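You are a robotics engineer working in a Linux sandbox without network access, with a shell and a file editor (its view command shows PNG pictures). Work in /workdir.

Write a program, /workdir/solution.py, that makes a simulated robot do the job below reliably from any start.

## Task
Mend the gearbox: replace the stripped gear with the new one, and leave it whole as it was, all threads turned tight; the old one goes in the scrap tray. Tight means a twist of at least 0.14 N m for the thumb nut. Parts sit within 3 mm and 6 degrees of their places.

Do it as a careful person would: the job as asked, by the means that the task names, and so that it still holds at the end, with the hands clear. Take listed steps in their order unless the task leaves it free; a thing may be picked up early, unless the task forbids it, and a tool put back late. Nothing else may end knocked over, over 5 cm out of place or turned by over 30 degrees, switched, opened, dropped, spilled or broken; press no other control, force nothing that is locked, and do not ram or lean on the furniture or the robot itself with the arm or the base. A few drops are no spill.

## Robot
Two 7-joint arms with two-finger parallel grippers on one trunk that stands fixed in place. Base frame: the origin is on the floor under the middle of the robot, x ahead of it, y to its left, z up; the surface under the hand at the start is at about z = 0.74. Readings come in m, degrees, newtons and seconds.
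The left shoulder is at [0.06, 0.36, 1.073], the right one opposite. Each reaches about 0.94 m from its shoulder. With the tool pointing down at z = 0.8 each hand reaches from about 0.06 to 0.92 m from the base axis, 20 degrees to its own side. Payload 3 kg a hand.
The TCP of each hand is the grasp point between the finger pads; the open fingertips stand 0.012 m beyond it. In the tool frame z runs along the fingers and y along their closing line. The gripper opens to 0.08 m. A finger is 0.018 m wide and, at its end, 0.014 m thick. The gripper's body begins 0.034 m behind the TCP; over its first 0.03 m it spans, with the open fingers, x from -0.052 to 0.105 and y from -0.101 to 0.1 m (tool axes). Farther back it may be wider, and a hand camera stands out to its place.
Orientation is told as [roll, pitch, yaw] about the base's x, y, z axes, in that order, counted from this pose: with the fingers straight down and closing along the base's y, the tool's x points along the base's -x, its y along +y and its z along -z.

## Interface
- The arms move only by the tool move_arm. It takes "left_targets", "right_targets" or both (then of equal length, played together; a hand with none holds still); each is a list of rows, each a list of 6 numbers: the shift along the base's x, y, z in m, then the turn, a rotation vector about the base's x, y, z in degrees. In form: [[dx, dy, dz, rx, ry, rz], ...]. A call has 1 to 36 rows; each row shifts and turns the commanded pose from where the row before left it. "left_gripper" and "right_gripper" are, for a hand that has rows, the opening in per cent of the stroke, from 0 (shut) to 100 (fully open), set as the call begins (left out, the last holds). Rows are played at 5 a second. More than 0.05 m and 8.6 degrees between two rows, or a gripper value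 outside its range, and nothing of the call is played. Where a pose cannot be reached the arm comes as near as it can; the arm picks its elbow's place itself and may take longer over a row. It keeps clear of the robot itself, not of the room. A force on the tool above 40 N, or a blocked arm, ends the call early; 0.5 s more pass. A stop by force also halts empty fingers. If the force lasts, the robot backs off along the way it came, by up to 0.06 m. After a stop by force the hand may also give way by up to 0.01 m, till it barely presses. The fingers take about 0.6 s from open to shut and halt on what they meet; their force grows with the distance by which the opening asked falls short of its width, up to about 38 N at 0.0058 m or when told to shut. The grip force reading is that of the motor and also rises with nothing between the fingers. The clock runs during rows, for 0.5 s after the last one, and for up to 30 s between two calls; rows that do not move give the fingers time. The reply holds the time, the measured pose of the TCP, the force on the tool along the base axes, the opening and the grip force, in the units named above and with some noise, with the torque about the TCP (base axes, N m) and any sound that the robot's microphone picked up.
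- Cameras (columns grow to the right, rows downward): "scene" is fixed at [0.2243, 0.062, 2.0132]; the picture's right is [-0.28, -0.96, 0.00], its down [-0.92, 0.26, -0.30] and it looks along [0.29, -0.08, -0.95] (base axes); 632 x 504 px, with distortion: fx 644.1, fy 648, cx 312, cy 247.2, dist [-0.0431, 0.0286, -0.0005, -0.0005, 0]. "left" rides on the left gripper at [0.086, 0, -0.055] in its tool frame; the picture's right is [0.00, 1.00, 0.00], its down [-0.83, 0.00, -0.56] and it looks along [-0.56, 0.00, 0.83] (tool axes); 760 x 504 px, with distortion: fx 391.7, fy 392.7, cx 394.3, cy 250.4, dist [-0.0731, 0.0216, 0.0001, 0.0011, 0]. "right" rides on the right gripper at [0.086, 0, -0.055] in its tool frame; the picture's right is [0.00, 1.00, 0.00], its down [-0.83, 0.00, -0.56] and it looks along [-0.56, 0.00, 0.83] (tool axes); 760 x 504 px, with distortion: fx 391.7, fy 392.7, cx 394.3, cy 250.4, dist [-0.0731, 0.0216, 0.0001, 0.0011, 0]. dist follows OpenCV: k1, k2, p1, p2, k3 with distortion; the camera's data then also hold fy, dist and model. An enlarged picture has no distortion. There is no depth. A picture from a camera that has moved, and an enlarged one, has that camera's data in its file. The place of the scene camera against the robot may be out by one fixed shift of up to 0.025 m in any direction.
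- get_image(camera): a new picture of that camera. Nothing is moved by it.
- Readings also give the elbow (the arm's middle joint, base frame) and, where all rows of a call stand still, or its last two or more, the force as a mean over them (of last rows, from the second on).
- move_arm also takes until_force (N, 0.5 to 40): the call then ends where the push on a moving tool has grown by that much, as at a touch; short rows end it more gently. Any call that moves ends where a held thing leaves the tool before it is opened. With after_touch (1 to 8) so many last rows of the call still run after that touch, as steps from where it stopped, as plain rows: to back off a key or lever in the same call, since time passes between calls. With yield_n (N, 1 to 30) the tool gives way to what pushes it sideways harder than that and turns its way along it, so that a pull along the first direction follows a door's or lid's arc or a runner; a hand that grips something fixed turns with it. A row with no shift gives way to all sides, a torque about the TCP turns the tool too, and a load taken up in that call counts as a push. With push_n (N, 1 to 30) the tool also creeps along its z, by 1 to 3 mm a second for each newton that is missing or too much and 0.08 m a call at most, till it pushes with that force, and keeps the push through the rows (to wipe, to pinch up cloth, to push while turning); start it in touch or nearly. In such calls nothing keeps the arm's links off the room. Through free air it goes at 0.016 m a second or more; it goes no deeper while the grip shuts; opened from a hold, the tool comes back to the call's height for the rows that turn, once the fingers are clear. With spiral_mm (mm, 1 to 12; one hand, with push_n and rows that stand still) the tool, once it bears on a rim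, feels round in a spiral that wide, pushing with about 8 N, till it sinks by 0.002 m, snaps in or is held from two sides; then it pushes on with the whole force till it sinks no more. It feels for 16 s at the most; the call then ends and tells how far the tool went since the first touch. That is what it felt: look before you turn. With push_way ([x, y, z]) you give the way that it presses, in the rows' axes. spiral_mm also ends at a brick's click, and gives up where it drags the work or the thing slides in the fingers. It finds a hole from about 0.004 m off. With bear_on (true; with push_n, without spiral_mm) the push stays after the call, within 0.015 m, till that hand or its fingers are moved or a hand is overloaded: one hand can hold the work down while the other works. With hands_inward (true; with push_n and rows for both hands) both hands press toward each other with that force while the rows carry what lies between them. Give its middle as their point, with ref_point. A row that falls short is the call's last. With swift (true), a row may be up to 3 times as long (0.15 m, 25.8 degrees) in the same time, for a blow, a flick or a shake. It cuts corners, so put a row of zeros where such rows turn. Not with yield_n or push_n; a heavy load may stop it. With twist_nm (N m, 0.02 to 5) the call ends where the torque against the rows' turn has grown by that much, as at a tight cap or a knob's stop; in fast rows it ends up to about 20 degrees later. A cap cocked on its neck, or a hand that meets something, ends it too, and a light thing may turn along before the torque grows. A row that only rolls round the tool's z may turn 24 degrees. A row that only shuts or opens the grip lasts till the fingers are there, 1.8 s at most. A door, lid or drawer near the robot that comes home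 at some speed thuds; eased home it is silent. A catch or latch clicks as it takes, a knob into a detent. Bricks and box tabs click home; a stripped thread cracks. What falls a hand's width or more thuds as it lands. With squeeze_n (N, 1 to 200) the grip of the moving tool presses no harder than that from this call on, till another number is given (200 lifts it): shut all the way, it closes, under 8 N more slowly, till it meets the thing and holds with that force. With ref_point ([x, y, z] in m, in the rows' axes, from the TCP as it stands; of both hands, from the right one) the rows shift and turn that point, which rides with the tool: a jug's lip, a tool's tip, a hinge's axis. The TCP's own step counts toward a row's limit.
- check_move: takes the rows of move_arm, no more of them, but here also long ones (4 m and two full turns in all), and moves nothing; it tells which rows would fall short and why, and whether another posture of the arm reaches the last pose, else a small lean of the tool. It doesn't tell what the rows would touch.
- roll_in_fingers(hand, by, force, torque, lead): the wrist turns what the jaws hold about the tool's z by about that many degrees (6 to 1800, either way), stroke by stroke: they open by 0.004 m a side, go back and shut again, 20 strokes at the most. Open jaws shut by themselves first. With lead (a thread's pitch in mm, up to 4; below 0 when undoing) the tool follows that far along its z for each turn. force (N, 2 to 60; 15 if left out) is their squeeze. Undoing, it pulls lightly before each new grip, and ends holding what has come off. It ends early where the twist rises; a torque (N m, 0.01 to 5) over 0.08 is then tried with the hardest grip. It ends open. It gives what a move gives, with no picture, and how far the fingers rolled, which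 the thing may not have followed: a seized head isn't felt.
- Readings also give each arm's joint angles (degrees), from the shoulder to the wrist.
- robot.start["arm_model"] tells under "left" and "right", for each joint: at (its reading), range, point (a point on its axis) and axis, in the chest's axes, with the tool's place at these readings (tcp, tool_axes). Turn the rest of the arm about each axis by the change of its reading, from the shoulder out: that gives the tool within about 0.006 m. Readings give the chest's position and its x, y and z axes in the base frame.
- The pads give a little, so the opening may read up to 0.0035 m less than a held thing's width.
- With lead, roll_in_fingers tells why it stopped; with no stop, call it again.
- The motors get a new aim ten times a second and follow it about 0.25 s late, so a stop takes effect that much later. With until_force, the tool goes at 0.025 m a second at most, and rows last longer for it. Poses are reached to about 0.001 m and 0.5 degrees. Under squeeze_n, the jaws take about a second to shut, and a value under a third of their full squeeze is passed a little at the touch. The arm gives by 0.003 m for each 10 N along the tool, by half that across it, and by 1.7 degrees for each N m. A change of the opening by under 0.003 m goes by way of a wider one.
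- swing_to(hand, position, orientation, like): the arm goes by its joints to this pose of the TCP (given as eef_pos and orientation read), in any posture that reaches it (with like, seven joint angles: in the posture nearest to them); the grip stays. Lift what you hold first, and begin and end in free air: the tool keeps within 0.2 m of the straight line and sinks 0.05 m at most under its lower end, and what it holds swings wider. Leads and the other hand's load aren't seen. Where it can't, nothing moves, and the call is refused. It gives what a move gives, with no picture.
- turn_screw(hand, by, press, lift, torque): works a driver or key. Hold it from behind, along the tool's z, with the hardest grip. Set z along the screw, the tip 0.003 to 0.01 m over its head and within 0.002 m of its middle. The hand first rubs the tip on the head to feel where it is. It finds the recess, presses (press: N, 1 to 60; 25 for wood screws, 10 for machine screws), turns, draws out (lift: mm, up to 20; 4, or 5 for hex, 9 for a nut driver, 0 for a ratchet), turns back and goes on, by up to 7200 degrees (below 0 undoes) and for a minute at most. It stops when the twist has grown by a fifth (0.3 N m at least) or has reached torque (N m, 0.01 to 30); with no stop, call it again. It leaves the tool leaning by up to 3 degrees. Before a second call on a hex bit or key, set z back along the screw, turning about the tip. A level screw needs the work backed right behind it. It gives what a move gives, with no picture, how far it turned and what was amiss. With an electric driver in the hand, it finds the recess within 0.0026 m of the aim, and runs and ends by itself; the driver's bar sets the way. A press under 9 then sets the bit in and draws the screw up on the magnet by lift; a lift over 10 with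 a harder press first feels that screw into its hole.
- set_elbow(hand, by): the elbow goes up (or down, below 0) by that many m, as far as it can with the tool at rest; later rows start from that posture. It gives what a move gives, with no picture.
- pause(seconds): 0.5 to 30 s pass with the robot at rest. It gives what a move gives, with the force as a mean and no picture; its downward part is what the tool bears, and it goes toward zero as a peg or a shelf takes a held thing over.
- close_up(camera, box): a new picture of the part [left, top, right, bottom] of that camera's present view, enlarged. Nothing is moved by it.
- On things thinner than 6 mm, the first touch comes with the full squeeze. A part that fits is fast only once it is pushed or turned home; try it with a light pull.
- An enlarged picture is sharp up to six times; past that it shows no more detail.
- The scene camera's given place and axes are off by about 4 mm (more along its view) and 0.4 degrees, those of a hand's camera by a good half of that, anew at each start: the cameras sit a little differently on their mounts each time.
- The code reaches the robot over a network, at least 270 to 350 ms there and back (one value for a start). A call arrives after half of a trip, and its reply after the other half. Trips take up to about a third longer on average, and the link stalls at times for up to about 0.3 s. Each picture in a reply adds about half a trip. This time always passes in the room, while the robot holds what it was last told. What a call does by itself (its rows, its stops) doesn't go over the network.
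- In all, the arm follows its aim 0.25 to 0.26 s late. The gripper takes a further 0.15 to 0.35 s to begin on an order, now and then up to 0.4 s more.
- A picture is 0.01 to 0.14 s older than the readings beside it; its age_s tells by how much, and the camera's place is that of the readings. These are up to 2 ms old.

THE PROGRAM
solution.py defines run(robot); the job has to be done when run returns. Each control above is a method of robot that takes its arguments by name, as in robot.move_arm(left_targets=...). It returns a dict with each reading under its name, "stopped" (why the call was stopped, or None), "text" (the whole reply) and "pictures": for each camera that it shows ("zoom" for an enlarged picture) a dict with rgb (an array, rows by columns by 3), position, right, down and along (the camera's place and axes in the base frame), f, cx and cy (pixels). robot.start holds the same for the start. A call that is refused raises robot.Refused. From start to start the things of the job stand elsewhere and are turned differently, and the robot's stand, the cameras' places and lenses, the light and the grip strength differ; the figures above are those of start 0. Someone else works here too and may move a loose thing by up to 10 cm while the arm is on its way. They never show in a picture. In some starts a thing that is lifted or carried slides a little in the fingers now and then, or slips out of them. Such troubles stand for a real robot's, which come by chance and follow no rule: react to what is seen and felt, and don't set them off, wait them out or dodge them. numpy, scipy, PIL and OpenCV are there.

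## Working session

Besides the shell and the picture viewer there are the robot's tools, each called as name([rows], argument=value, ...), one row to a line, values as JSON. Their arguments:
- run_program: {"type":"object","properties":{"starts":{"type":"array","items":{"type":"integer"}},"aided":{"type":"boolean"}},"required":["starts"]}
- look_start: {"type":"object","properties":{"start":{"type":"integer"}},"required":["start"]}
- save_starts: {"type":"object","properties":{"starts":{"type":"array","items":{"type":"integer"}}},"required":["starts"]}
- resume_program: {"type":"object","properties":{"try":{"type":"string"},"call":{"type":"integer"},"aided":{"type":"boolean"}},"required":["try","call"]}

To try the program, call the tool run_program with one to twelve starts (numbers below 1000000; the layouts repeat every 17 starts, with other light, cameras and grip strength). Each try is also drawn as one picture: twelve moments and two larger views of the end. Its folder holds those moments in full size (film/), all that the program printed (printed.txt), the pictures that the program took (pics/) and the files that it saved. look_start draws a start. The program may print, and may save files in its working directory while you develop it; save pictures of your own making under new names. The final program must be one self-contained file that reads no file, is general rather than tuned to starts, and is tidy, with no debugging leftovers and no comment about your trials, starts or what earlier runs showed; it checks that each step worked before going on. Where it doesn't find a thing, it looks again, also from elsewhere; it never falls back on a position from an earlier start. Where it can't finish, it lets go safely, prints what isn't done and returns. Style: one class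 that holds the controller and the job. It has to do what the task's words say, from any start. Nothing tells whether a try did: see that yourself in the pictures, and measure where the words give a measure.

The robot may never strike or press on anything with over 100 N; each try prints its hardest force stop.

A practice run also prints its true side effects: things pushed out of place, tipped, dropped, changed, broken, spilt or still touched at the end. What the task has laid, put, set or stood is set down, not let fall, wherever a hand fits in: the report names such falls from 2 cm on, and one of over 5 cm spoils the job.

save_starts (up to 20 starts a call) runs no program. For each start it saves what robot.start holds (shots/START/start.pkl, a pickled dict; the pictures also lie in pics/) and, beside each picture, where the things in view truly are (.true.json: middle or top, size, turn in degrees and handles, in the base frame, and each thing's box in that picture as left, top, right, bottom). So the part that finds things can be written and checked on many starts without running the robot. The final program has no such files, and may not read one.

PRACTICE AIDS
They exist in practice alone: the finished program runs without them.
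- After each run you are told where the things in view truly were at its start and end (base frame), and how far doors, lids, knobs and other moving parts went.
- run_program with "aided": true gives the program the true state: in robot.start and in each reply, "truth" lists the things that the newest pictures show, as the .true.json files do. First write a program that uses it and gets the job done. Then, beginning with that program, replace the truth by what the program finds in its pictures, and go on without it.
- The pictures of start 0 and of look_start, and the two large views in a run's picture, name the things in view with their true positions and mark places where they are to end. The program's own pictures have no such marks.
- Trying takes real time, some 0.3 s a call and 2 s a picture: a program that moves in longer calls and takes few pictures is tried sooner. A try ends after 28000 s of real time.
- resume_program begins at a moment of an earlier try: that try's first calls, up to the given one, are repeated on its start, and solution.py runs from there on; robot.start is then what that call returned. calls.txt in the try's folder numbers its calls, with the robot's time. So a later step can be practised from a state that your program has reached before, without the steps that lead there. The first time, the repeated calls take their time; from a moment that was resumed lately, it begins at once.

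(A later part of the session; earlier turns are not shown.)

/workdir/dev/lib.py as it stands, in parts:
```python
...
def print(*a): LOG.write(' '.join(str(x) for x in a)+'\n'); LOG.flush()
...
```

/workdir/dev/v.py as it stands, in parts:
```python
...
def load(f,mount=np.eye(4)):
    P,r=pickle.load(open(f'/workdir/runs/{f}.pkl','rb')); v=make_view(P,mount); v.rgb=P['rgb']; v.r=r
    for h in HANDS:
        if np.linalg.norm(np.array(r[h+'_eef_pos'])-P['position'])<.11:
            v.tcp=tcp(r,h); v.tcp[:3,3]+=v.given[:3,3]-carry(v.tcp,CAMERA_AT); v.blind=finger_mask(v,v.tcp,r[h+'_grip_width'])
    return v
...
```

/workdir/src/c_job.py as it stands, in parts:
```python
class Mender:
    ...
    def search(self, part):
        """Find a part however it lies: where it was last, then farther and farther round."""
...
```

```bash
cd /workdir; sed -n 761,1069p src/c_job.py
```

```text
            self.nudge((goal - self.tcp())[:3, 3], 3)
        if np.linalg.norm((goal - self.tcp())[:3, 3]) > 4 * MM:
            raise RuntimeError('the hand met something on its way down')
        self.take(part, plan.opening - PLAY)
        if self.feel(self.table + TRAVEL_HEIGHT + 0.03, 15, 4.5 * MM):
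            self.release('lost')
            part.tried.append(goal)
            raise RuntimeError(f'the {part.name} is caught')

    def way_out(self, part):
        """The level shift, along a free path, to where a hand has room and reach to grip a part from straight above."""
        points, middle = carry(part.pose, hull(part.form)), carry(part.pose, part.form.middle)
        shifts = ring(1, 0, np.arange(16) * np.pi / 8)[:, None] * np.arange(15, 180, 15)[:, None] * MM
        moved, foot = points + shifts[:, :, None], points[:, 2].min() - self.table + 6 * MM
        blocked = (self.relief(part, moved, -1.5 * MM) > foot) | ~self.on_map(self.bare, moved)
        shifts, yaws = shifts.reshape(-1, 3), heading(part.pose) + np.arange(0, 360, 180 if part.form is BRIDGE else 45)
        reach = np.max([self.spare_reach(hand, middle + shifts) for hand in HANDS], axis=0)
        crowding = [min(self.crowding(part, tool_pose(middle + shift + UP * 8 * MM, yaw), 2 * part.form.radius + PLAY) for yaw in yaws)
                    for shift in shifts]
        costs = 2e4 * (np.cumsum(blocked.mean(-1), axis=1).ravel() + np.maximum(0.03 - reach, 0)) + crowding
        return shifts[np.argmin(costs + 500 * np.linalg.norm(shifts, axis=1))]

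    def drag(self, part):
        """Draw a part toward the open, the shut fingertips pressed lightly on its top; returns whether there was room."""
        points = carry(part.pose, hull(part.form))
        top = points[points[:, 2] > points[:, 2].max() - 1.5 * MM].mean(0)
        options = np.array(list(product(range(0, 360, 10), PITCHES, (-7, 0, 7), (-11, 0, 11), along_bar(part.form))))
        options = options[(options[:, 1] == 0) | (options[:, 2] == -7 * np.sign(options[:, 1]))]
        axes = turn('ZY', options[:, :2]) @ TOOL_DOWN
        touches = np.c_[options[:, 2:4] * MM, np.full(len(options), FINGERTIP)]
        places = top + options[:, 4:] * MM * part.pose[:3, 0] - np.einsum('nij,nj->ni', axes, touches)
        costs, working = np.abs(options[:, 1:]) @ [0.5, 2, 1, 0.3], self.hand
        for shift in self.way_out(part) * [[1], [0.5], [0.25]]:
            plan = self.best_plan(lambda: self.roomiest(part, places, axes, np.zeros(len(places)), costs, shift))
            if plan.cost < CRAMPED:
                break
        else:
            self.use(working)
            return False
        goal, count = plan.pose, int(np.linalg.norm(shift) / (2.5 * MM))
        log('drag', part.name, shift @ self.box[:3, :3] * 1e3)  #DEV
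        part.tried = [goal]
        self.travel(raised(goal, self.table + TRAVEL_HEIGHT), 1 * MM)
        if not self.feel(goal[2, 3] + 0.01, 4, 4.5 * MM):
            self.go(shifted(goal, UP * 0.008))
            self.feel(goal[2, 3] - 4 * MM, 2, 2 * MM)
        if abs(self.tcp()[2, 3] - goal[2, 3]) > 5 * MM:
            raise RuntimeError('the hand met something on its way down')
        self.move([[*shift / count, 0, 0, 0]] * count + [[0] * 6] * 2, push_n=4, push_way=[0, 0, -1])
        self.feel(self.tcp()[2, 3] + 0.01, 10)
        part.pose = shifted(part.pose, shift)
        self.rise()
        return True

    def turn_over(self, part):
        """Pass a part that is held upside down to the other hand, which takes it by its top."""
        giver, taker, side = self.hand, HANDS[self.hand == 'left'], self.side
        across, axis = self.box[:3, 1], self.grasp[:3, 2]
        meeting = [np.clip((self.box[:2, 3] @ across[:2] - 0.11) / across[0], 0.42, 0.66), 0.0, self.table + 0.21]
        yaw = -90 * side * np.copysign(1, axis[0] + 0.2)
        self.travel(tool_pose(np.subtract(meeting, [0, 0.05 * side, 0]), yaw))
        self.go(frame(meeting, turn('XZ', [90 * side, yaw]) @ TOOL_DOWN @ swivel(axis, UP)))
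        place = carry(self.tcp() @ self.grasp, UP * part.form.grip)
        goal = frame(place, turn('x', -90 * side) @ TOOL_DOWN)
        self.held, self.hand = None, taker
        try:
            self.travel(tool_pose(place + [0, 0.18 * side, 0], 0.0), part.form.width + PLAY)
            self.go(backed(goal, 0.08), backed(goal, 0.03), step=0.015)
            self.nudge((goal - self.tcp())[:3, 3], 3)
            dev_handover(self, goal)  #DEV
            self.shut(part)
            giver, taker, self.grasp = taker, giver, frame(UP * part.form.grip, TOOL_DOWN)
        except RuntimeError as trouble:
            print(trouble)
        self.hand = taker
        self.spread()
        self.go(backed(self.tcp(), 0.04), backed(self.tcp(), 0.16), step=0.02)
        self.rise()
        self.use(giver)
        self.held = part
        self.rise()

    # ------------------------------------------------------------ taking apart

    def take_off(self, part, target):
        """Grip a part on the gearbox and draw it off its pin."""
        self.use_hand_for(part, target)
        part.pose = shifted(self.box @ part.seat, UP * part.gap)
        goal = self.over(part, part.pose, heading(self.box) + 90 + 90 * self.side)
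        view = self.hover(part, goal)
        if part.form is HORN:
            dots, _ = horn_dots(view, frame(part.pose[:3, 3], turn('z', self.horn_turn)))
            log('dots', _, wrap(heading(dots) - self.horn_turn))  #DEV
            part.pose = frame(part.pose[:3, 3], dots[:3, :3])
        self.straddle(goal)
        if part.form is NUT:
            self.unscrew(part)
        else:
            self.take(part)
            clear = self.table + part.tip + part.form.grip + 5 * MM
            for _ in range(4):
                if not self.feel(clear, 20 if part.form is HORN else 10, 4 * MM):
                    break
                self.steady(raised(goal, self.tcp()[2, 3]))
            else:
                raise RuntimeError(f'the {part.name} does not come off')

    def wind(self, nut, goal, spin):
        """With open fingers, turn the wrist to this spin and centre the hand on the nut again."""
        self.move([[0, 0, goal[2, 3] + 3 * MM - self.tcp()[2, 3], 0, 0, 0]], nut.form.width + 12 * MM)
        self.roll(spin - self.spin(), rise=0.0)
        goal = tool_pose(goal[:3, 3], heading(self.tcp()))
        self.go(goal)
        self.steady(goal, 1.2 * MM)

    def unscrew(self, nut):
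        """Turn the nut stroke by stroke till a light pull lifts it."""
        seat, stride = self.box @ nut.seat, THREAD_PITCH * 2 * SPIN_LIMIT / 360
        for _ in range(20):
            self.wind(nut, self.over(nut, shifted(seat, UP * 0.8 * nut.gap), 0.0), -SPIN_LIMIT)
            self.shut(nut, 38)
            self.roll(2 * SPIN_LIMIT)
            nut.place, nut.gap = 'pin', min(nut.gap + stride, THREAD_LENGTH)
            if nut.gap < THREAD_LENGTH:
                continue
            nut.pose = shifted(seat, UP * (THREAD_LENGTH + 0.5 * MM))
            self.take(nut)
            if not self.nudge(UP * 6 * MM, 5, 1.5 * MM):
                return
            self.held = None
        raise RuntimeError(f'the {nut.name} does not come off')

    # ------------------------------------------------------------ putting together

    def aim(self, part):
        """The tool pose that puts the held part upright on its seat."""
        seat = self.box @ part.seat
        yaw = heading(self.box) + 90 + 90 * self.side
        offset = heading(self.tcp() @ self.grasp) - heading(self.tcp())
        if part.form is BRIDGE:
            yaw = heading(seat) - offset
        if part.form is NUT:
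            yaw += SPIN_LIMIT - self.spin(seat[:3, 3], yaw)
        if part.form is HORN:
            yaws = self.horn_turn - offset + 360 / HORN_DOTS * np.array([0, 1, -1, 2, -2])
            yaw = yaws[np.argmax(np.abs(self.spin(seat[:3, 3], yaws)) < SPIN_LIMIT)]
        return frame(seat[:3, 3], turn('z', yaw + offset)) @ np.linalg.inv(self.grasp)

    def thread_on(self, part, rest_at):
        """Lower the held part over its pin till it is rest_at above its seat; returns the tool pose for the seat."""
        entry = part.tip - part.seat[2, 3]
        self.convey(self.aim(part))
        self.measure_grasp()
        goal = self.aim(part)
        self.steady(shifted(goal, UP * (entry + 4 * MM)), 0.4 * MM)
        for attempt in range(5):
            self.feel(goal[2, 3] + rest_at - 2.5 * MM, 5)
            gap = self.tcp()[2, 3] - goal[2, 3]
            log('thread_on', part.name, attempt, gap * 1e3, (self.tcp() - goal)[:2, 3] * 1e3)  #DEV
            if gap < rest_at + 2 * MM:
                return goal
            if gap > entry - (5 if part.form is BRIDGE else 2.5) * MM or attempt % 2:
                self.move(np.zeros((3, 6)), push_n=8, spiral_mm=4, push_way=[0, 0, -1])
            else:
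                swing = 1.0 if part.form is BRIDGE else 6.0
                self.move([[0, 0, 0, 0, 0, swing * way] for way in (1, 1, 1, -1, -1, -1, -1, -1, -1, 1, 1, 1)],
                          push_n=5, push_way=[0, 0, -1])
        if gap > entry - 3 * MM:
            raise RuntimeError(f'the {part.name} does not go onto its pin')
        return goal

    def put_on(self, part):
        """Put the held part on its seat and make it fast."""
        if part.form is NUT:
            self.screw_down(part, self.thread_on(part, THREAD_LENGTH))
        else:
            goal = self.thread_on(part, 5 * MM if part.form is HORN else 0.0)
            if part.form is HORN:
                self.feel(goal[2, 3] - 6 * MM, 14, 1.5 * MM)
            self.release('pin')
        self.press_home(part)

    def press_home(self, part):
        """Press on the part's top with the fingertips, and feel from their height whether it is on its seat."""
        seat, (top, opening) = self.box @ part.seat, part.form.press
        level = seat[2, 3] + top + FINGERTIP
        above = max(level, self.tcp()[2, 3] - part.form.grip + part.form.height + FINGERTIP) + 8 * MM
        goal = tool_pose([*seat[:2, 3], above], heading(self.tcp()))
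        leeway = (4.5 if DISC[0] * MM == part.form.radius else 2.8) * MM
        for _ in range(2):
            self.go(goal, step=0.015)
            self.set_fingers(opening)
            self.steady(goal, 1 * MM)
            self.feel(level - 7 * MM, 14 if part.form is HORN else 4, 2 * MM)
            gap = self.tcp()[2, 3] - level
            log('press_home', part.name, gap * 1e3)  #DEV
            home = -2.8 * MM < gap < leeway and self.read('grip_force') < 5
            if home:
                break
        if self.read('grip_force') >= 5:
            self.spread()
        self.rise()
        part.gap, part.pose, part.place = 0.0, seat, 'seat' if home else 'lost'
        if not home:
            raise RuntimeError(f'the {part.name} is not on its seat')

    def screw_down(self, nut, goal):
        """Run the nut down its stud and turn it tight."""
        self.move(np.zeros((2, 6)), push_n=3, push_way=[0, 0, -1])
        self.held, nut.place, nut.pose = None, 'pin', self.box @ nut.seat
        goal = self.over(nut, nut.pose, 0.0)
        for _ in range(16):
            stiff = self.roll(-SPIN_LIMIT - self.spin(), twist_nm=0.15) or self.read('torque')[2] > 0.1
            if self.spin() < 70 - SPIN_LIMIT:
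                self.wind(nut, goal, SPIN_LIMIT - 80 * bool(stiff))
                self.shut(nut, 38)
            if stiff and self.tighten() > TIGHT_ENOUGH:
                return self.spread()
        raise RuntimeError(f'the {nut.name} does not turn tight')

    def tighten(self):
        """Turn on in small steps till the twist is enough; returns the most that two steps running have shown."""
        most, last = 0.0, 0.0
        for _ in range(16):
            self.roll(-4.0)
            torque = self.read('torque')[2]
            most, last = max(most, (last + torque) / 2), torque
            if most > TIGHT_AIM:
                break
        log('tighten', most)  #DEV
        return most

    # ------------------------------------------------------------ the job

    def step_toward(self, part, place):
        """One step that brings the part nearer to its place, 'table', 'tray' or 'seat', or a look if it is there."""
        if self.held is not part:
            if part.place == place:
                return self.check_tray(part) if place == 'tray' else self.check_seat(part)
            if part.place == 'lost':
                return self.search(part)
            if place == 'tray':
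                self.locate_tray()
            target = (self.tray if place == 'tray' else self.box @ part.seat)[:3, 3]
            self.take_off(part, target) if part.place in ('seat', 'pin') else self.pick_up(part, target)
        if not self.held:
            return None
        if passable(part.form, -self.grasp[:3, 2]):
            self.turn_over(part)
        if place == 'tray' and self.spare_reach(self.hand, self.tray[:3, 3] + UP * part.form.grip) > 0.005:
            self.lay(self.laying_pose(carry(self.tray, [UP * TRAY_FLOOR]), lambda _: [0.0]), 'tray')
            return self.check_tray(part)
        if place == 'seat' and not self.askew:
            goal = self.aim(part)
            if self.spare_reach(self.hand, goal[:3, 3]) > 0 and abs(self.spin(goal[:3, 3], heading(goal))) < SPIN_LIMIT + 5:
                return self.put_on(part)
        return self.lay(self.free_spot([self.hand] if place == 'table' else HANDS), 'table')

    def make_safe(self):
        """After a trouble: open empty fingers a little and draw the hand up."""
        if not self.held:
            self.spread(10 * MM)
        self.rise()

    def bring(self, part, place):
        for _ in range(MOST_STEPS):
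            try:
                log('==', part.name, part.place, '->', place)  #DEV
                self.step_toward(part, place)
            except RuntimeError as trouble:
                print(f'{trouble}; trying again')
                log('TROUBLE', trouble)  #DEV
                self.make_safe()
            if part.place == place and not self.held:
                return
        raise RuntimeError(f'the {part.name} could not be brought to the {place}')

    def wind_up(self):
        """Set down what is still held, and take the hand out of the way."""
        try:
            if self.held:
                self.lay(self.free_spot([self.hand]), 'table')
        except RuntimeError:
            if self.held:
                self.feel(self.table, 3)
                self.release('lost')
        self.rest()

    def mend(self):
        *others, old_gear, new_gear = self.parts
        steps = [(part, 'table') for part in others] + [(old_gear, 'tray')]
        steps += [(part, 'seat') for part in [new_gear] + others[::-1]]
        steps += [(part, 'seat') for part in others[:3]] + [(old_gear, 'tray')]
        try:
            self.survey()
            while steps:
                self.bring(*steps[0])
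                steps.pop(0)
            print('The gearbox is mended.')
        except (RuntimeError, LookupError, self.robot.Refused) as trouble:
            print(f'Stopped: {trouble}. Not done or not confirmed:',
                  ', '.join(dict.fromkeys(f'{part.name} to the {place}' for part, place in steps)))
        self.wind_up()


def run(robot):
    robot = dev_wrap(robot)  #DEV
    Mender(robot).mend()
    dev_end(robot)  #DEV
```

```bash
cd /workdir; cat dev/hooks.py dev/drop.py dev/cap.py dev/x_check.py dev/ed.py build.py
```

```text
# ---------------------------------------------------------------- development hooks
import pickle, re, time, traceback
np.set_printoptions(precision=2, suppress=True, linewidth=200)
LOG = open('log.txt', 'w')
DEV = Record(n=0, truth={}, robot=None, ctx={}, m=None)


def log(*a):
    LOG.write(' '.join(f'{x:.2f}' if isinstance(x, (float, np.floating)) else str(x) for x in a) + '\n'); LOG.flush()


class Proxy:
    def __init__(s, robot):
        s.r, s.start, s.Refused = robot, robot.start, robot.Refused

    def __getattr__(s, name):
        def call(**k):
            DEV.n += 1
            try:
                r = getattr(s.r, name)(**k)
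            except Exception as e:
                log(DEV.n, name, 'REFUSED', e); DEV.n -= 1; raise
            if 'truth' in r and r.get('pictures'):
                T = r['truth']; DEV.truth = T['things'] if isinstance(T, dict) else T
            DEV.last = r
            m = DEV.m
            if name in ('get_image',) or m is None or m.hand not in m.boxes: return r
            h = m.hand; I = np.linalg.inv(m.box)
            txt = [l for l in r['text'].split('\n') if not l.startswith(('left_', 'right_', 'chest', 'time_s', 'left joints', 'right joints', 'truth', 'stops so', 'stopped'))]
            opt = ' '.join(f'{a.split("_")[-1 if "grip" in a else 0]}={b:.3g}' for a, b in k.items() if isinstance(b, (int, float)))
            log(f"  {DEV.n} {r['time_s']} {h[0]}{len(k.get(h + '_targets', []))} {opt}", np.round(carry(I, r[h + '_eef_pos'] + m.offsets[h]) * 1e3, 1), f"y{r[h + '_orientation'][2]} j{r[h + '_joint angles'][-1]:.0f}",
                f"F{np.round(I[:3, :3] @ r[h + '_contact_force']).astype(int)} T{r[h + '_torque'][2]} w{r[h + '_grip_width'] * 1e3:.1f} g{r[h + '_grip_force']:.0f}", str(r['stopped'] or '').replace('the force on the tool', 'F').replace('stopped in ', '')[:150], *txt)
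            return r
        return call


def dev_wrap(robot):
    init = Mender.__init__
    def hooked(self, r):
        init(self, r); DEV.m = self
    Mender.__init__ = hooked
    return Proxy(robot)


def true_of(m, part, near):
    key = {'horn': 'round horn', 'right nut': 'thumb nut', 'left nut': 'thumb nut', 'bridge': 'red bridge', 'sleeve': 'spacer sleeve'}.get(part.name, part.name)
    c = [t for t in DEV.truth if t['name'] == key and 'centre' in t]
    return min(c, key=lambda t: np.linalg.norm(t['centre'] - near)) if c else None


def dev_look(m, view):
    import sys
    why = [f.name for f in traceback.extract_stack() if f.name in ('calibrate', 'locate', 'locate_tray', 'take_off', 'pick_up', 'thread_on', 'survey', 'dev_held', 'lay', 'find_near', 'rescue', 'turn_over', 'dev_drop')]
    P = DEV.last['pictures'][m.hand]
    cv2.imwrite(f'v{DEV.n:04d}.jpg', P['rgb'][:, :, ::-1], [cv2.IMWRITE_JPEG_QUALITY, 96, cv2.IMWRITE_JPEG_SAMPLING_FACTOR, cv2.IMWRITE_JPEG_SAMPLING_FACTOR_444])
    DEV.ctx[DEV.n] = dict(why=why[-1] if why else '', P={k: v for k, v in P.items() if k != 'rgb'}, mount=m.mounts[m.hand], hand=m.hand, tcp=m.tcp(), width=float(m.read('grip_width')),
                          box=m.boxes.get(m.hand), held=m.held and m.held.name, grasp=None if m.grasp is None else m.grasp.copy(), truth=DEV.truth,
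                          parts={p.name: (p.place, p.pose) for p in m.parts}, offset=m.offsets[m.hand].copy(), part=getattr(DEV, 'part', None), tray=m.tray)
    pickle.dump(DEV.ctx, open('ctx.pkl', 'wb'))
    log(f'  {DEV.n} look', why[-1:], 'offset', m.offsets[m.hand] * 1e3)
    if m.held:
        p = m.tcp() @ m.grasp; c = carry(p, UP * m.held.form.height / 2); t = true_of(m, m.held, c)
        if t: log('    TRUE in hand', m.held.name, m.tcp()[:3, :3].T @ (t['centre'] - c + m.offsets[m.hand]) * 1e3, 'tilt', t['tilt'], 'yaw', round(wrap(t['yaw'] - heading(p))))


def dev_held(m, tag):
    if m.held and tag in DEV_LOOKS:
        keep = m.offsets[m.hand].copy(); log('  #', tag); m.look(); DEV.ctx[DEV.n]['tag'] = tag; m.offsets[m.hand] = keep


def dev_convey(m, poses):
    log('convey', ' '.join(str(np.round(carry(np.linalg.inv(m.box), p[:3, 3]) * 1e3).astype(int)).replace(' ', ',').replace(',,', ',').replace(',,', ',').replace('[,', '[') for p in poses[::4] + poses[-1:]))


def dev_map(m, name):
    pickle.dump((m.map_frame, m.cells, m.bare, m.ground), open('map.pkl', 'wb')); h = m.relief(None, m.cells); im = np.dstack([m.bare * 90, np.clip(h * 2000, 0, 255), (h > 0) * 120]).astype(np.uint8)[::-1]
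    cv2.imwrite(f'map_{name}.png', cv2.resize(im, None, fx=3, fy=3, interpolation=cv2.INTER_NEAREST))


def dev_fit(*a): pass


def dev_found(m, part, place, reach, pose, merit):
    c = place if pose is None else carry(pose, UP * part.form.height / 2)
    ns = sorted(DEV.ctx)[-4:]
    ts = [t for n in ns for t in DEV.ctx[n]['truth']]
    DEV.truth, keep = ts, DEV.truth
    t = true_of(m, part, c); DEV.truth = keep
    DEV.ctx[ns[-1]]['found'] = dict(ns=ns, place=place, reach=reach, pose=pose, merit=merit)
    pickle.dump(DEV.ctx, open('ctx.pkl', 'wb'))
    I = np.linalg.inv(m.box)
    log('FOUND', ns[-1], part.name, 'merit', merit, 'at', carry(I, c) * 1e3, 'tilt', None if pose is None else tilt(pose), '| true', t and carry(I, t['centre']) * 1e3, t and t['tilt'])


def dev_handover(m, goal):
    log('handover miss', (np.linalg.inv(goal) @ m.tcp())[:3, 3] * 1e3)
    m.held = None; keep = m.offsets[m.hand].copy(); m.look(); m.offsets[m.hand] = keep


def dev_end(robot):
    log('cpu', time.process_time())


DEV_LOOKS = ()
_step = Mender.step_toward
def _named(self, part, place):
    DEV.part = part.name
    return _step(self, part, place)
Mender.step_toward = _named

# ---- experiment: let parts fall near the gearbox, and leave the rest to the program
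RNG = np.random.default_rng(int(time.time() * 1000) % 100000)
DROPPED = set()
_cv = dev_convey
def dev_convey(m, poses):
    _cv(m, poses)
    part = m.held
    near = [apart(p, m.box @ part.seat) < 0.09 for p in poses]
    key = (part.name, near[0])
    if m.askew or key in DROPPED or not (near[0] or near[-1]) or len(poses) < 8 or RNG.random() > CHANCE: return
    DROPPED.add(key)
    k = int(RNG.choice(np.flatnonzero(near)))
    m.go(*poses[:k + 1:2], poses[k], step=0.03)
    m.held = None
    at = carry(np.linalg.inv(m.box), m.tcp()[:3, 3]) * 1e3
    m.move(m.rows_to(poses[k + 1:k + 7:2] or [poses[k]], 0.03), float(m.read('grip_width')) + 4 * MM)
    part.pose, part.place = m.tcp() @ m.grasp, 'lost'
    log('DROP', part.name, at)
    raise RuntimeError('let fall')
CHANCE = 0.4

_ask = Mender.ask
def ask(self, *a, **k):
    if DEV.n > 1500 and not getattr(DEV, 'capped', 0): DEV.capped = 1; raise LookupError('dev cap')
    return _ask(self, *a, **k)
Mender.ask = ask

def run(robot):
    m = Mender(robot); m.boxes = dict.fromkeys(HANDS, frame([0.7, 0, 0.74], turn('z', -102.6)))
    for h in HANDS: m.hand = h; m.rest()
    print(robot.start['arm_model']['left']['range'], robot.start['arm_model']['right']['range'])
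    first = True
    for h in HANDS:
        m.hand = h; side = m.side
        for x in (0.45, 0.63):
            for yaw in (90, -90, 0, 180, 45, 135):
                out = []
                for t in (-55, -30, 0, 15, 25):
                    axis = turn('y', t) @ UP; meeting = np.array([x, 0, 0.95])
                    a = tool_pose(meeting - [0, 0.05 * side, 0], yaw); b = frame(meeting, turn('XZ', [90 * side, yaw]) @ TOOL_DOWN @ swivel(axis, UP))
                    now = m.tcp(); sw = m.swing(now, m.spin(), a)
                    rows = [[*(a - now)[:3, 3] / 2, 0, 0, sw / 2]] * 2 + [[*(b - a)[:3, 3], *Rotation.from_matrix(b[:3, :3] @ a[:3, :3].T).as_rotvec(degrees=True)]]
                    r = robot.check_move(**{h + '_targets': np.array(rows, float).tolist()})
                    if first: print({k: v for k, v in r.items() if k != 'pictures'}); first = False
                    out.append(re.sub(r'\s+', ' ', r['text'])[:60] if 'short' in r['text'] and 'would fall' in r['text'] else r['text'][:400])
                pickle.dump(out, open(f'c_{h}_{x}_{yaw}.pkl', 'wb'))
        
class Ed:
    def __init__(s,f): s.f='/workdir/src/'+{'a':'a_head.py','b':'b_vision.py','c':'c_job.py'}[f]; s.s=open(s.f).read()
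    def swap(s,first,nxt,new):
        a=s.s.index(first); b=s.s.index(nxt,a+1); s.s=s.s[:a]+new+s.s[b:]
    def rep(s,a,b):
        assert s.s.count(a)==1,(s.s.count(a),a); s.s=s.s.replace(a,b)
    def save(s): open(s.f,'w').write(s.s)
import sys,glob,re
s=''.join(open(f).read() for f in sorted(glob.glob('/workdir/src/*.py')))
if 'final' in sys.argv: s=''.join(l for l in s.splitlines(True) if '#DEV' not in l)
else: s+=open('/workdir/dev/hooks.py').read()+''.join(open(f).read() for f in sys.argv[1:])
compile(s,'solution.py','exec'); open('/workdir/solution.py','w').write(s); print(len(s.splitlines()),'lines')
```

```bash
cd /workdir; ls runs | tail -5; python - <<'E'
import pickle,glob,re
fs=sorted(glob.glob('/workdir/runs/025*/c_*.pkl'))
for f in fs:
    o=pickle.load(open(f,'rb'))
    print(f.split('/')[-1][:-4].ljust(20), ['ok' if not re.search('fall|short',t) or 'no row' in t.lower() else 'SHORT' for t in o])
print(o[0])
E
```

```text
024_start13
024_start14
024_start16
024_start9
025_start0
c_left_0.45_-90      ['ok', 'ok', 'ok', 'ok', 'ok']
c_left_0.45_0        ['ok', 'ok', 'ok', 'ok', 'ok']
c_left_0.45_135      ['SHORT', 'SHORT', 'SHORT', 'ok', 'ok']
c_left_0.45_180      ['SHORT', 'SHORT', 'ok', 'ok', 'ok']
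c_left_0.45_45       ['ok', 'ok', 'ok', 'ok', 'ok']
c_left_0.45_90       ['SHORT', 'SHORT', 'SHORT', 'ok', 'ok']
c_left_0.63_-90      ['ok', 'ok', 'ok', 'ok', 'ok']
c_left_0.63_0        ['ok', 'ok', 'ok', 'ok', 'ok']
c_left_0.63_135      ['SHORT', 'SHORT', 'SHORT', 'SHORT', 'ok']
c_left_0.63_180      ['SHORT', 'ok', 'ok', 'ok', 'ok']
c_left_0.63_45       ['ok', 'ok', 'ok', 'ok', 'ok']
c_left_0.63_90       ['ok', 'ok', 'ok', 'ok', 'ok']
c_right_0.45_-90     ['ok', 'ok', 'ok', 'ok', 'ok']
c_right_0.45_0       ['ok', 'ok', 'ok', 'ok', 'ok']
c_right_0.45_135     ['ok', 'ok', 'ok', 'ok', 'ok']
c_right_0.45_180     ['SHORT', 'SHORT', 'ok', 'ok', 'ok']
c_right_0.45_45      ['ok', 'ok', 'ok', 'ok', 'ok']
c_right_0.45_90      ['ok', 'ok', 'ok', 'ok', 'ok']
c_right_0.63_-90     ['ok', 'ok', 'ok', 'ok', 'ok']
c_right_0.63_0       ['ok', 'ok', 'ok', 'ok', 'ok']
c_right_0.63_135     ['ok', 'ok', 'ok', 'ok', 'ok']
c_right_0.63_180     ['SHORT', 'ok', 'ok', 'ok', 'ok']
c_right_0.63_45      ['ok', 'ok', 'ok', 'ok', 'ok']
c_right_0.63_90      ['ok', 'ok', 'ok', 'ok', 'ok']
every row is in reach
```

```bash
cd /workdir; sed -n 1,300p src/b_vision.py
```

```text
# ---------------------------------------------------------------- pictures

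def make_view(picture, mount=np.eye(4)):
    """A picture in logarithmic colours, with its camera's pose corrected by the mount's error."""
    axes = Rotation.from_matrix(np.array([picture['right'], picture['down'], picture['along']]).T).as_matrix()
    given = frame(picture['position'], axes)
    image = np.log(picture['rgb'].astype(np.float32) + 10)
    dist = picture.get('dist')
    lens = np.array([[picture['f'], 0, picture['cx']], [0, picture.get('fy', picture['f']), picture['cy']], [0, 0, 1]])
    return Record(given=given, pose=given @ mount, lens=lens, dist=np.zeros(5) if dist is None else np.array(dist),
                  image=image, blurred={}, fields={}, blind=np.zeros(image.shape[:2], bool))


def project(view, points, pose=None):
    pose = view.pose if pose is None else pose
    x, y, depth = np.tensordot(pose[:3, :3].T, points - pose[:3, 3], (1, -1))
    depth = np.maximum(depth, np.maximum(np.abs(x) + np.abs(y), 1e-3) / 3)
    x, y = x / depth, y / depth
    k1, k2, p1, p2, k3 = view.dist
    rr = x * x + y * y
    gain = 1 + rr * (k1 + rr * (k2 + rr * k3))
    x, y = x * gain + 2 * p1 * x * y + p2 * (rr + 2 * x * x), y * gain + p1 * (rr + 2 * y * y) + 2 * p2 * x * y
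    return np.stack([view.lens[0, 0] * x + view.lens[0, 2], view.lens[1, 1] * y + view.lens[1, 2]], -1)


def cast(view, pixels, z):
    """Where the rays of these pixels meet the level z."""
    flat = cv2.undistortPoints(np.asarray(pixels, float).reshape(-1, 1, 2), view.lens, view.dist).reshape(-1, 2)
    rays = np.c_[flat, np.ones(len(flat))] @ view.pose[:3, :3].T
    eye = view.pose[:3, 3]
    return eye + rays * ((z - eye[2]) / np.minimum(rays[:, 2], -1e-3))[:, None]


def pixels_per_metre(view, point):
    return view.lens[0, 0] / max((point - view.pose[:3, 3]) @ view.pose[:3, 2], 0.03)


def smoothed(view, sigma):
    sigma = round(2 ** (round(2 * np.log2(max(sigma, 0.7))) / 2), 2)
    if sigma not in view.blurred:
        view.blurred[sigma] = cv2.GaussianBlur(view.image, (0, 0), sigma)
    return view.blurred[sigma], sigma


def sample(image, pixels):
    count = pixels.size // 2
    rows = np.zeros((-(-count // 1024) * 1024, 2), np.float32)
    rows[:count] = pixels.reshape(-1, 2)
    values = cv2.remap(image, rows.reshape(-1, 1024, 2), None, cv2.INTER_LINEAR, borderMode=cv2.BORDER_REPLICATE)
    return values.reshape(len(rows), -1)[:count].reshape(pixels.shape[:-1] + image.shape[2:])


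def in_sight(view, pixels):
    height, width = view.blind.shape
    x, y = np.rint(pixels[..., 0]).astype(int), np.rint(pixels[..., 1]).astype(int)
    inside = (x > 2) & (x < width - 3) & (y > 2) & (y < height - 3)
    return inside & ~view.blind[np.clip(y, 0, height - 1), np.clip(x, 0, width - 1)]


def table_colour(view):
    """The picture's usual near-grey colour, which is that of the table."""
    colours = view.image[::6, ::6][~view.blind[::6, ::6]]
    grey = np.ptp(colours, axis=1) < 0.3
    return np.median(colours[grey] if grey.mean() > 0.1 else colours, axis=0)


def likeness(view, colour):
    """For each pixel, from 0 to 1: how well its difference from the table's colour fits a colour's name."""
    step = smoothed(view, 0.7)[0] - table_colour(view)
    red, blue, light = step[..., 0] - step[..., 1], step[..., 2] - step[..., 1], step.mean(-1)
    tint = np.hypot(red, blue)
    margins = {'yellow': (-blue - 0.45, red - 0.02, 0.7 - red), 'red': (red - 0.6,),
               'blue': (blue - red - 0.45, blue - 0.1), 'green': (-red - 0.2, -blue - 0.15),
               'brown': (red - 0.15, -blue - 0.15), 'black': (-light - 0.25, 0.4 - tint),
               'white': (light, 0.35 - tint), 'grey': (0.35 - tint,)}[colour]
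    return (np.clip(np.min(margins, axis=0) / 0.2 + 0.5, 0, 1) * ~view.blind).astype(np.float32)


# ---------------------------------------------------------------- outlines of parts

def hidden(form, points, eye):
    """Which points the form hides from the eye, all in the form's frame."""
    ray = eye - points + 1e-9

    def passage(axis, low, high):
        ends = (np.array([[low], [high]]) - points[:, axis]) / ray[:, axis]
        return np.maximum(ends.min(0), 0.004), ends.max(0)

    if form.block is not None:
        length, width = form.block[:2] - 0.2 * MM
        spans = np.array([passage(0, -length, length), passage(1, -width, width), passage(2, 0, form.height)])
        return spans[:, 0].max(0) < spans[:, 1].min(0)
    covered = np.zeros(len(points), bool)
    nearest = -(points * ray)[:, :2].sum(1) / (ray * ray)[:, :2].sum(1)
    for radius, z0, z1, _ in form.drums:
        enter, leave = passage(2, z0, z1)
        at = points + ray * np.clip(nearest, enter, leave)[:, None]
        covered |= (enter < leave) & (np.hypot(at[:, 0], at[:, 1]) < radius - 0.2 * MM)
    return covered


def sharp_edges(form):
    """Points on the form's edges, their tangents, and the kind of edge."""
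    edges = []

    def circle(radius, z, kind='sharp', u=0.0):
        angles = np.linspace(0, 2 * np.pi, int(np.clip(radius / MM * 4, 20, 48)), endpoint=False)
        edges.extend(zip(ring(radius, z, angles) + [u, 0, 0], ring(1, 0, angles + np.pi / 2), [kind] * len(angles)))

    for radius, z0, z1, kind in form.drums:
        for z in (z0, z1):
            if not any(wider > radius and foot <= z <= top for wider, foot, top, _ in form.drums):
                circle(radius, z, kind)
    for u, radius, z in form.bores:
        circle(radius, z, u=u)
    if form.block is not None:
        length, width, height = form.block
        for side, z in product((-1, 1), (0, height)):
            edges += [([u, side * width, z], [1, 0, 0], 'sharp') for u in np.linspace(-length, length, 34)[1:-1]]
            edges += [([side * length, v, z], [0, 1, 0], 'sharp') for v in np.linspace(-width, width, 14)[1:-1]]
    return [np.array(column) for column in zip(*edges)]


def outline(view, form, pose, others=(), stripes=2):
    """The form's edges and flanks that the camera sees: points and tangents in the form's frame, and which are toothed.

    A faint edge counts only where it stands out against something else.  The others are (form, pose) in the way.
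    With more than two stripes, lines of shading between the flanks count too.
    """
    eye = (view.pose - pose)[:3, 3] @ pose[:3, :3]
    form.edges = form.edges or sharp_edges(form)
    pieces = [form.edges]
    for radius, z0, z1, kind in form.drums:
        spread = np.arccos(min(radius / max(np.hypot(eye[0], eye[1]), 1e-6), 1.0))
        if kind != 'toothed' and spread > 0.5 and z1 - z0 > 4 * MM:
            flanks = ring(radius, z0, np.arctan2(eye[1], eye[0]) + np.linspace(-spread, spread, stripes))
            flanks = np.vstack([flanks + UP * z for z in np.linspace(0, z1 - z0, 6)[1:-1]])
            pieces.append((flanks, [UP] * len(flanks), [kind] * len(flanks)))
    points, tangents, kinds = (np.concatenate(column) for column in zip(*pieces))
    keep = ~hidden(form, points, eye)
    if 'faint' in kinds:
        keep &= (kinds != 'faint') | ~hidden(form, points, 2 * points - eye)
    for other, at in others:
        inverse = np.linalg.inv(at)
        keep &= ~hidden(other, carry(inverse @ pose, points), carry(inverse, view.pose[:3, 3]))
    return points[keep], tangents[keep], kinds[keep] == 'toothed'


def across(view, points, tangents):
    """Pixels of edge points, and the unit normals of the edges in the picture."""
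    pixels = project(view, points)
    along = project(view, points + tangents * 0.2 * MM) - pixels
    along /= np.maximum(np.linalg.norm(along, axis=-1, keepdims=True), 1e-9)
    return pixels, np.stack([along[:, 1], -along[:, 0]], -1)


def edge_steps(view, pixels, normals, toothed, scale, blur):
    """The colour step across the edge at each pixel (..., edge point, 2)."""
    steps = np.zeros(pixels.shape[:-1], np.float32)
    for group, width in ((~toothed, blur), (toothed, max(blur, 1.1 * MM))):
        if group.any():
            image, sigma = smoothed(view, width * scale)
            at, off = pixels[..., group, :], normals[group] * sigma
            steps[..., group] = np.linalg.norm(sample(image, at + off) - sample(image, at - off), axis=-1)
    return steps


def match(view, form, pose, shifts, blur, others=(), contrast=0.15, teeth=1.0):
    """For each shift of the pose: how well the picture shows the form's edges there, from 0 to 1.

    An edge of this contrast counts half, and teeth is the weight of toothed edges.
    """
    points, tangents, toothed = outline(view, form, pose, others)
    if len(points) < 12:
        return np.zeros(len(shifts))
    points = carry(pose, points)
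    _, normals = across(view, points, tangents @ pose[:3, :3].T)
    weights, scores = np.where(toothed, teeth, 1.0), []
    for first in range(0, len(shifts), 2000):
        pixels = project(view, points + shifts[first:first + 2000, None])
        steps = edge_steps(view, pixels, normals, toothed, pixels_per_metre(view, pose[:3, 3]), blur)
        seen = in_sight(view, pixels) * weights
        scores.append((seen * steps ** 2 / (steps ** 2 + contrast ** 2)).sum(1) / np.maximum(seen.sum(1), 0.6 * weights.sum()))
    return np.concatenate(scores)


def nearest_edges(view, form, pose, nudged, reach, others):
    """A row for each point of the outline in sight.

    It holds the pixels to the nearest edge, that edge's weight, the pixels searched, and the pixels that the point
    goes toward the edge in each of the nudged poses.
    """
    points, tangents, toothed = outline(view, form, pose, others)
    pixels, normals = across(view, carry(pose, points), tangents @ pose[:3, :3].T)
    seen, scale = in_sight(view, pixels), pixels_per_metre(view, pose[:3, 3])
    if not seen.any():
        return np.zeros((0, 3 + len(nudged)))
    points, toothed, pixels, normals = points[seen], toothed[seen], pixels[seen], normals[seen]
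    span = np.where(toothed, max(reach, 1.6 * MM), max(reach, 1.5 / scale)) * scale
    grid = np.linspace(-1, 1, 21)
    steps = edge_steps(view, pixels + grid[:, None, None] * (normals * span[:, None]), normals, toothed, scale, 0.25 * MM)
    peaks = (steps[1:-1] >= steps[:-2]) & (steps[1:-1] > steps[2:])
    merit = peaks * np.minimum(steps[1:-1], 0.4) * (1 - 0.6 * grid[1:-1, None] ** 2)
    best, index = merit.argmax(0) + 1, np.arange(len(points))
    before, top, after = steps[best - 1, index], steps[best, index], steps[best + 1, index]
    offset = (grid[best] + 0.05 * np.clip((after - before) / (2 * top - before - after + 1e-9), -1, 1)) * span
    weight = (merit.max(0) > 0) * top ** 2 / (top ** 2 + 0.1 ** 2)
    return np.column_stack([offset, weight, span,
                            *[((project(view, carry(other, points)) - pixels) * normals).sum(1) for other in nudged]])


def fit(views, form, pose, spread, start, others=()):
    """Fit the outline to the pictures' edges, first within start of it.

    The form's middle is expected to shift, and its axes to turn (degrees), by the six values of spread or less.
    Returns the fitted pose and, for each point of its outline, how well it lies on an edge, from 0 to 1.
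    """
    def moved(x):
        turned = Rotation.from_rotvec((x * spread)[3:], degrees=True).as_matrix() @ pose[:3, :3]
        return about_middle(form, carry(pose, form.middle) + (x * spread)[:3], turned)

    x = np.zeros(6)
    for reach in np.geomspace(start, 0.7 * MM, 5):
        nudged = [moved(x + nudge) for nudge in 0.01 * np.eye(6)]
        rows = np.vstack([nearest_edges(view, form, moved(x), nudged, reach, others) for view in views])
        if len(rows) < 12:
            return pose, np.zeros(1)
        (offset, weight, span), slope, change = rows[:, :3].T, rows[:, 3:] * 100, np.zeros(6)
        for _ in range(4):
            miss = (offset - slope @ change) / (0.4 * span)
            trust = weight / (1 + miss ** 2) ** 2 / (0.8 * span) ** 2
            change = np.linalg.solve(slope.T @ (slope * trust[:, None]) + np.eye(6), slope.T @ (trust * offset) - x)
        x = x + change
    return moved(x), weight * (np.abs(offset - slope @ change) < 0.55 * span)


def settle(view, form, pose, reach):
    """The level shift within reach that fits best; returns the pose and the share of its outline on edges."""
    shifts = grid_of_shifts(reach, 0.75 * MM)
    pose = shifted(pose, shifts[match(view, form, pose, shifts, 0.5 * MM).argmax()])
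    yaw, start = (0.0, 1.2 * MM) if form.block is None else (3.0, 3 * MM)
    pose, support = fit([view], form, pose, np.array([3 * MM, 3 * MM, 0, 0, 0, yaw]), start)
    return pose, support.mean()


def horn_dots(view, pose):
    """Centre the horn on its ring of dots; returns its pose, turned so that x meets the nearest dot, and their contrast."""
    angles = np.linspace(0, 2 * np.pi, 10 * HORN_DOTS, endpoint=False)
    light = smoothed(view, 0.4 * MM * pixels_per_metre(view, pose[:3, 3]))[0][..., 1].copy()
    wave = np.exp(1j * HORN_DOTS * angles)
    for reach, step in ((2.0 * MM, 0.4 * MM), (0.4 * MM, 0.08 * MM)):
        shifts = grid_of_shifts(reach, step)
        beat = -sample(light, project(view, carry(pose, ring(HORN_DOT_RING, HORN.height, angles)) + shifts[:, None])) @ wave
        best = np.abs(beat).argmax()
        pose = shifted(pose, shifts[best])
    phase = np.degrees(np.angle(beat[best])) / HORN_DOTS
    return pose @ frame([0, 0, 0], turn('z', phase)), 2 * np.abs(beat[best]) / len(angles)


# ---------------------------------------------------------------- finding things

def find_gearbox(view, table):
    """The gearbox frame, from two nuts and a horn in a row on a red bar; None if the picture has no such row."""
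    _, _, stats, centres = cv2.connectedComponentsWithStats((likeness(view, 'yellow') > 0.5).astype(np.uint8))
    spots = cast(view, centres[1:], table + 0.085) if len(centres) > 1 else np.zeros((0, 3))
    sizes = np.array([2 * np.sqrt(area / np.pi) / pixels_per_metre(view, spot) for spot, area in zip(spots, stats[1:, 4])])
    spots = spots[(sizes > 0.012) & (sizes < 0.06)]
    red, best, best_merit = likeness(view, 'red'), None, 0.35
    for first in spots:
        for last in spots:
            length = np.linalg.norm(last - first)
            if abs(length - 2 * POST) > 0.02:
                continue
            along = (last - first) / length
            box = frame([*(first + last)[:2] / 2, table], turn('z', np.degrees(np.arctan2(along[1], along[0]))))
            miss = np.linalg.norm(spots - carry(box, [SHAFT, 0, 0.085]), axis=1).min()
            bar = carry(box, np.linspace([-0.075, 0, 0.076], [0.005, 0, 0.076], 20))
            merit = sample(red, project(view, bar)).mean() - miss / 0.03 - abs(length - 2 * POST) / 0.06
            if merit > best_merit:
                best, best_merit = box, merit
    return best


def patches(view, colour, z):
    """Each patch of a colour, laid on the level z: the frame of the rectangle round it, its length and its width."""
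    mask = cv2.morphologyEx((likeness(view, colour) > 0.5).astype(np.uint8), cv2.MORPH_CLOSE, np.ones((5, 5), np.uint8))
    for contour in cv2.findContours(mask, cv2.RETR_EXTERNAL, cv2.CHAIN_APPROX_NONE)[0]:
        if cv2.contourArea(contour) > 60:
            middle, (length, width), angle = cv2.minAreaRect(cast(view, contour, z)[:, :2].astype(np.float32))
            yield frame([*middle, z], turn('z', angle + 90 * (width > length))), max(length, width), min(length, width)


def find_tray(view, table):
    """The frame of the scrap tray, on the table; None unless the picture shows all of it."""
    for pose, length, width in patches(view, 'green', table + TRAY_RIM / 2):
        ray = pose[:3, 3] - view.pose[:3, 3]
        walls = TRAY_RIM * np.abs(ray @ pose[:3, :2]) / -ray[2]
        rim = carry(pose, lattice(np.array([-0.48, 0.48]) * length, np.array([-0.48, 0.48]) * width, 0.01))
        if np.abs([length, width] - walls - TRAY_SIZE).max() < 0.012 and in_sight(view, project(view, rim)).mean() > 0.97:
            return raised(pose, table)
```

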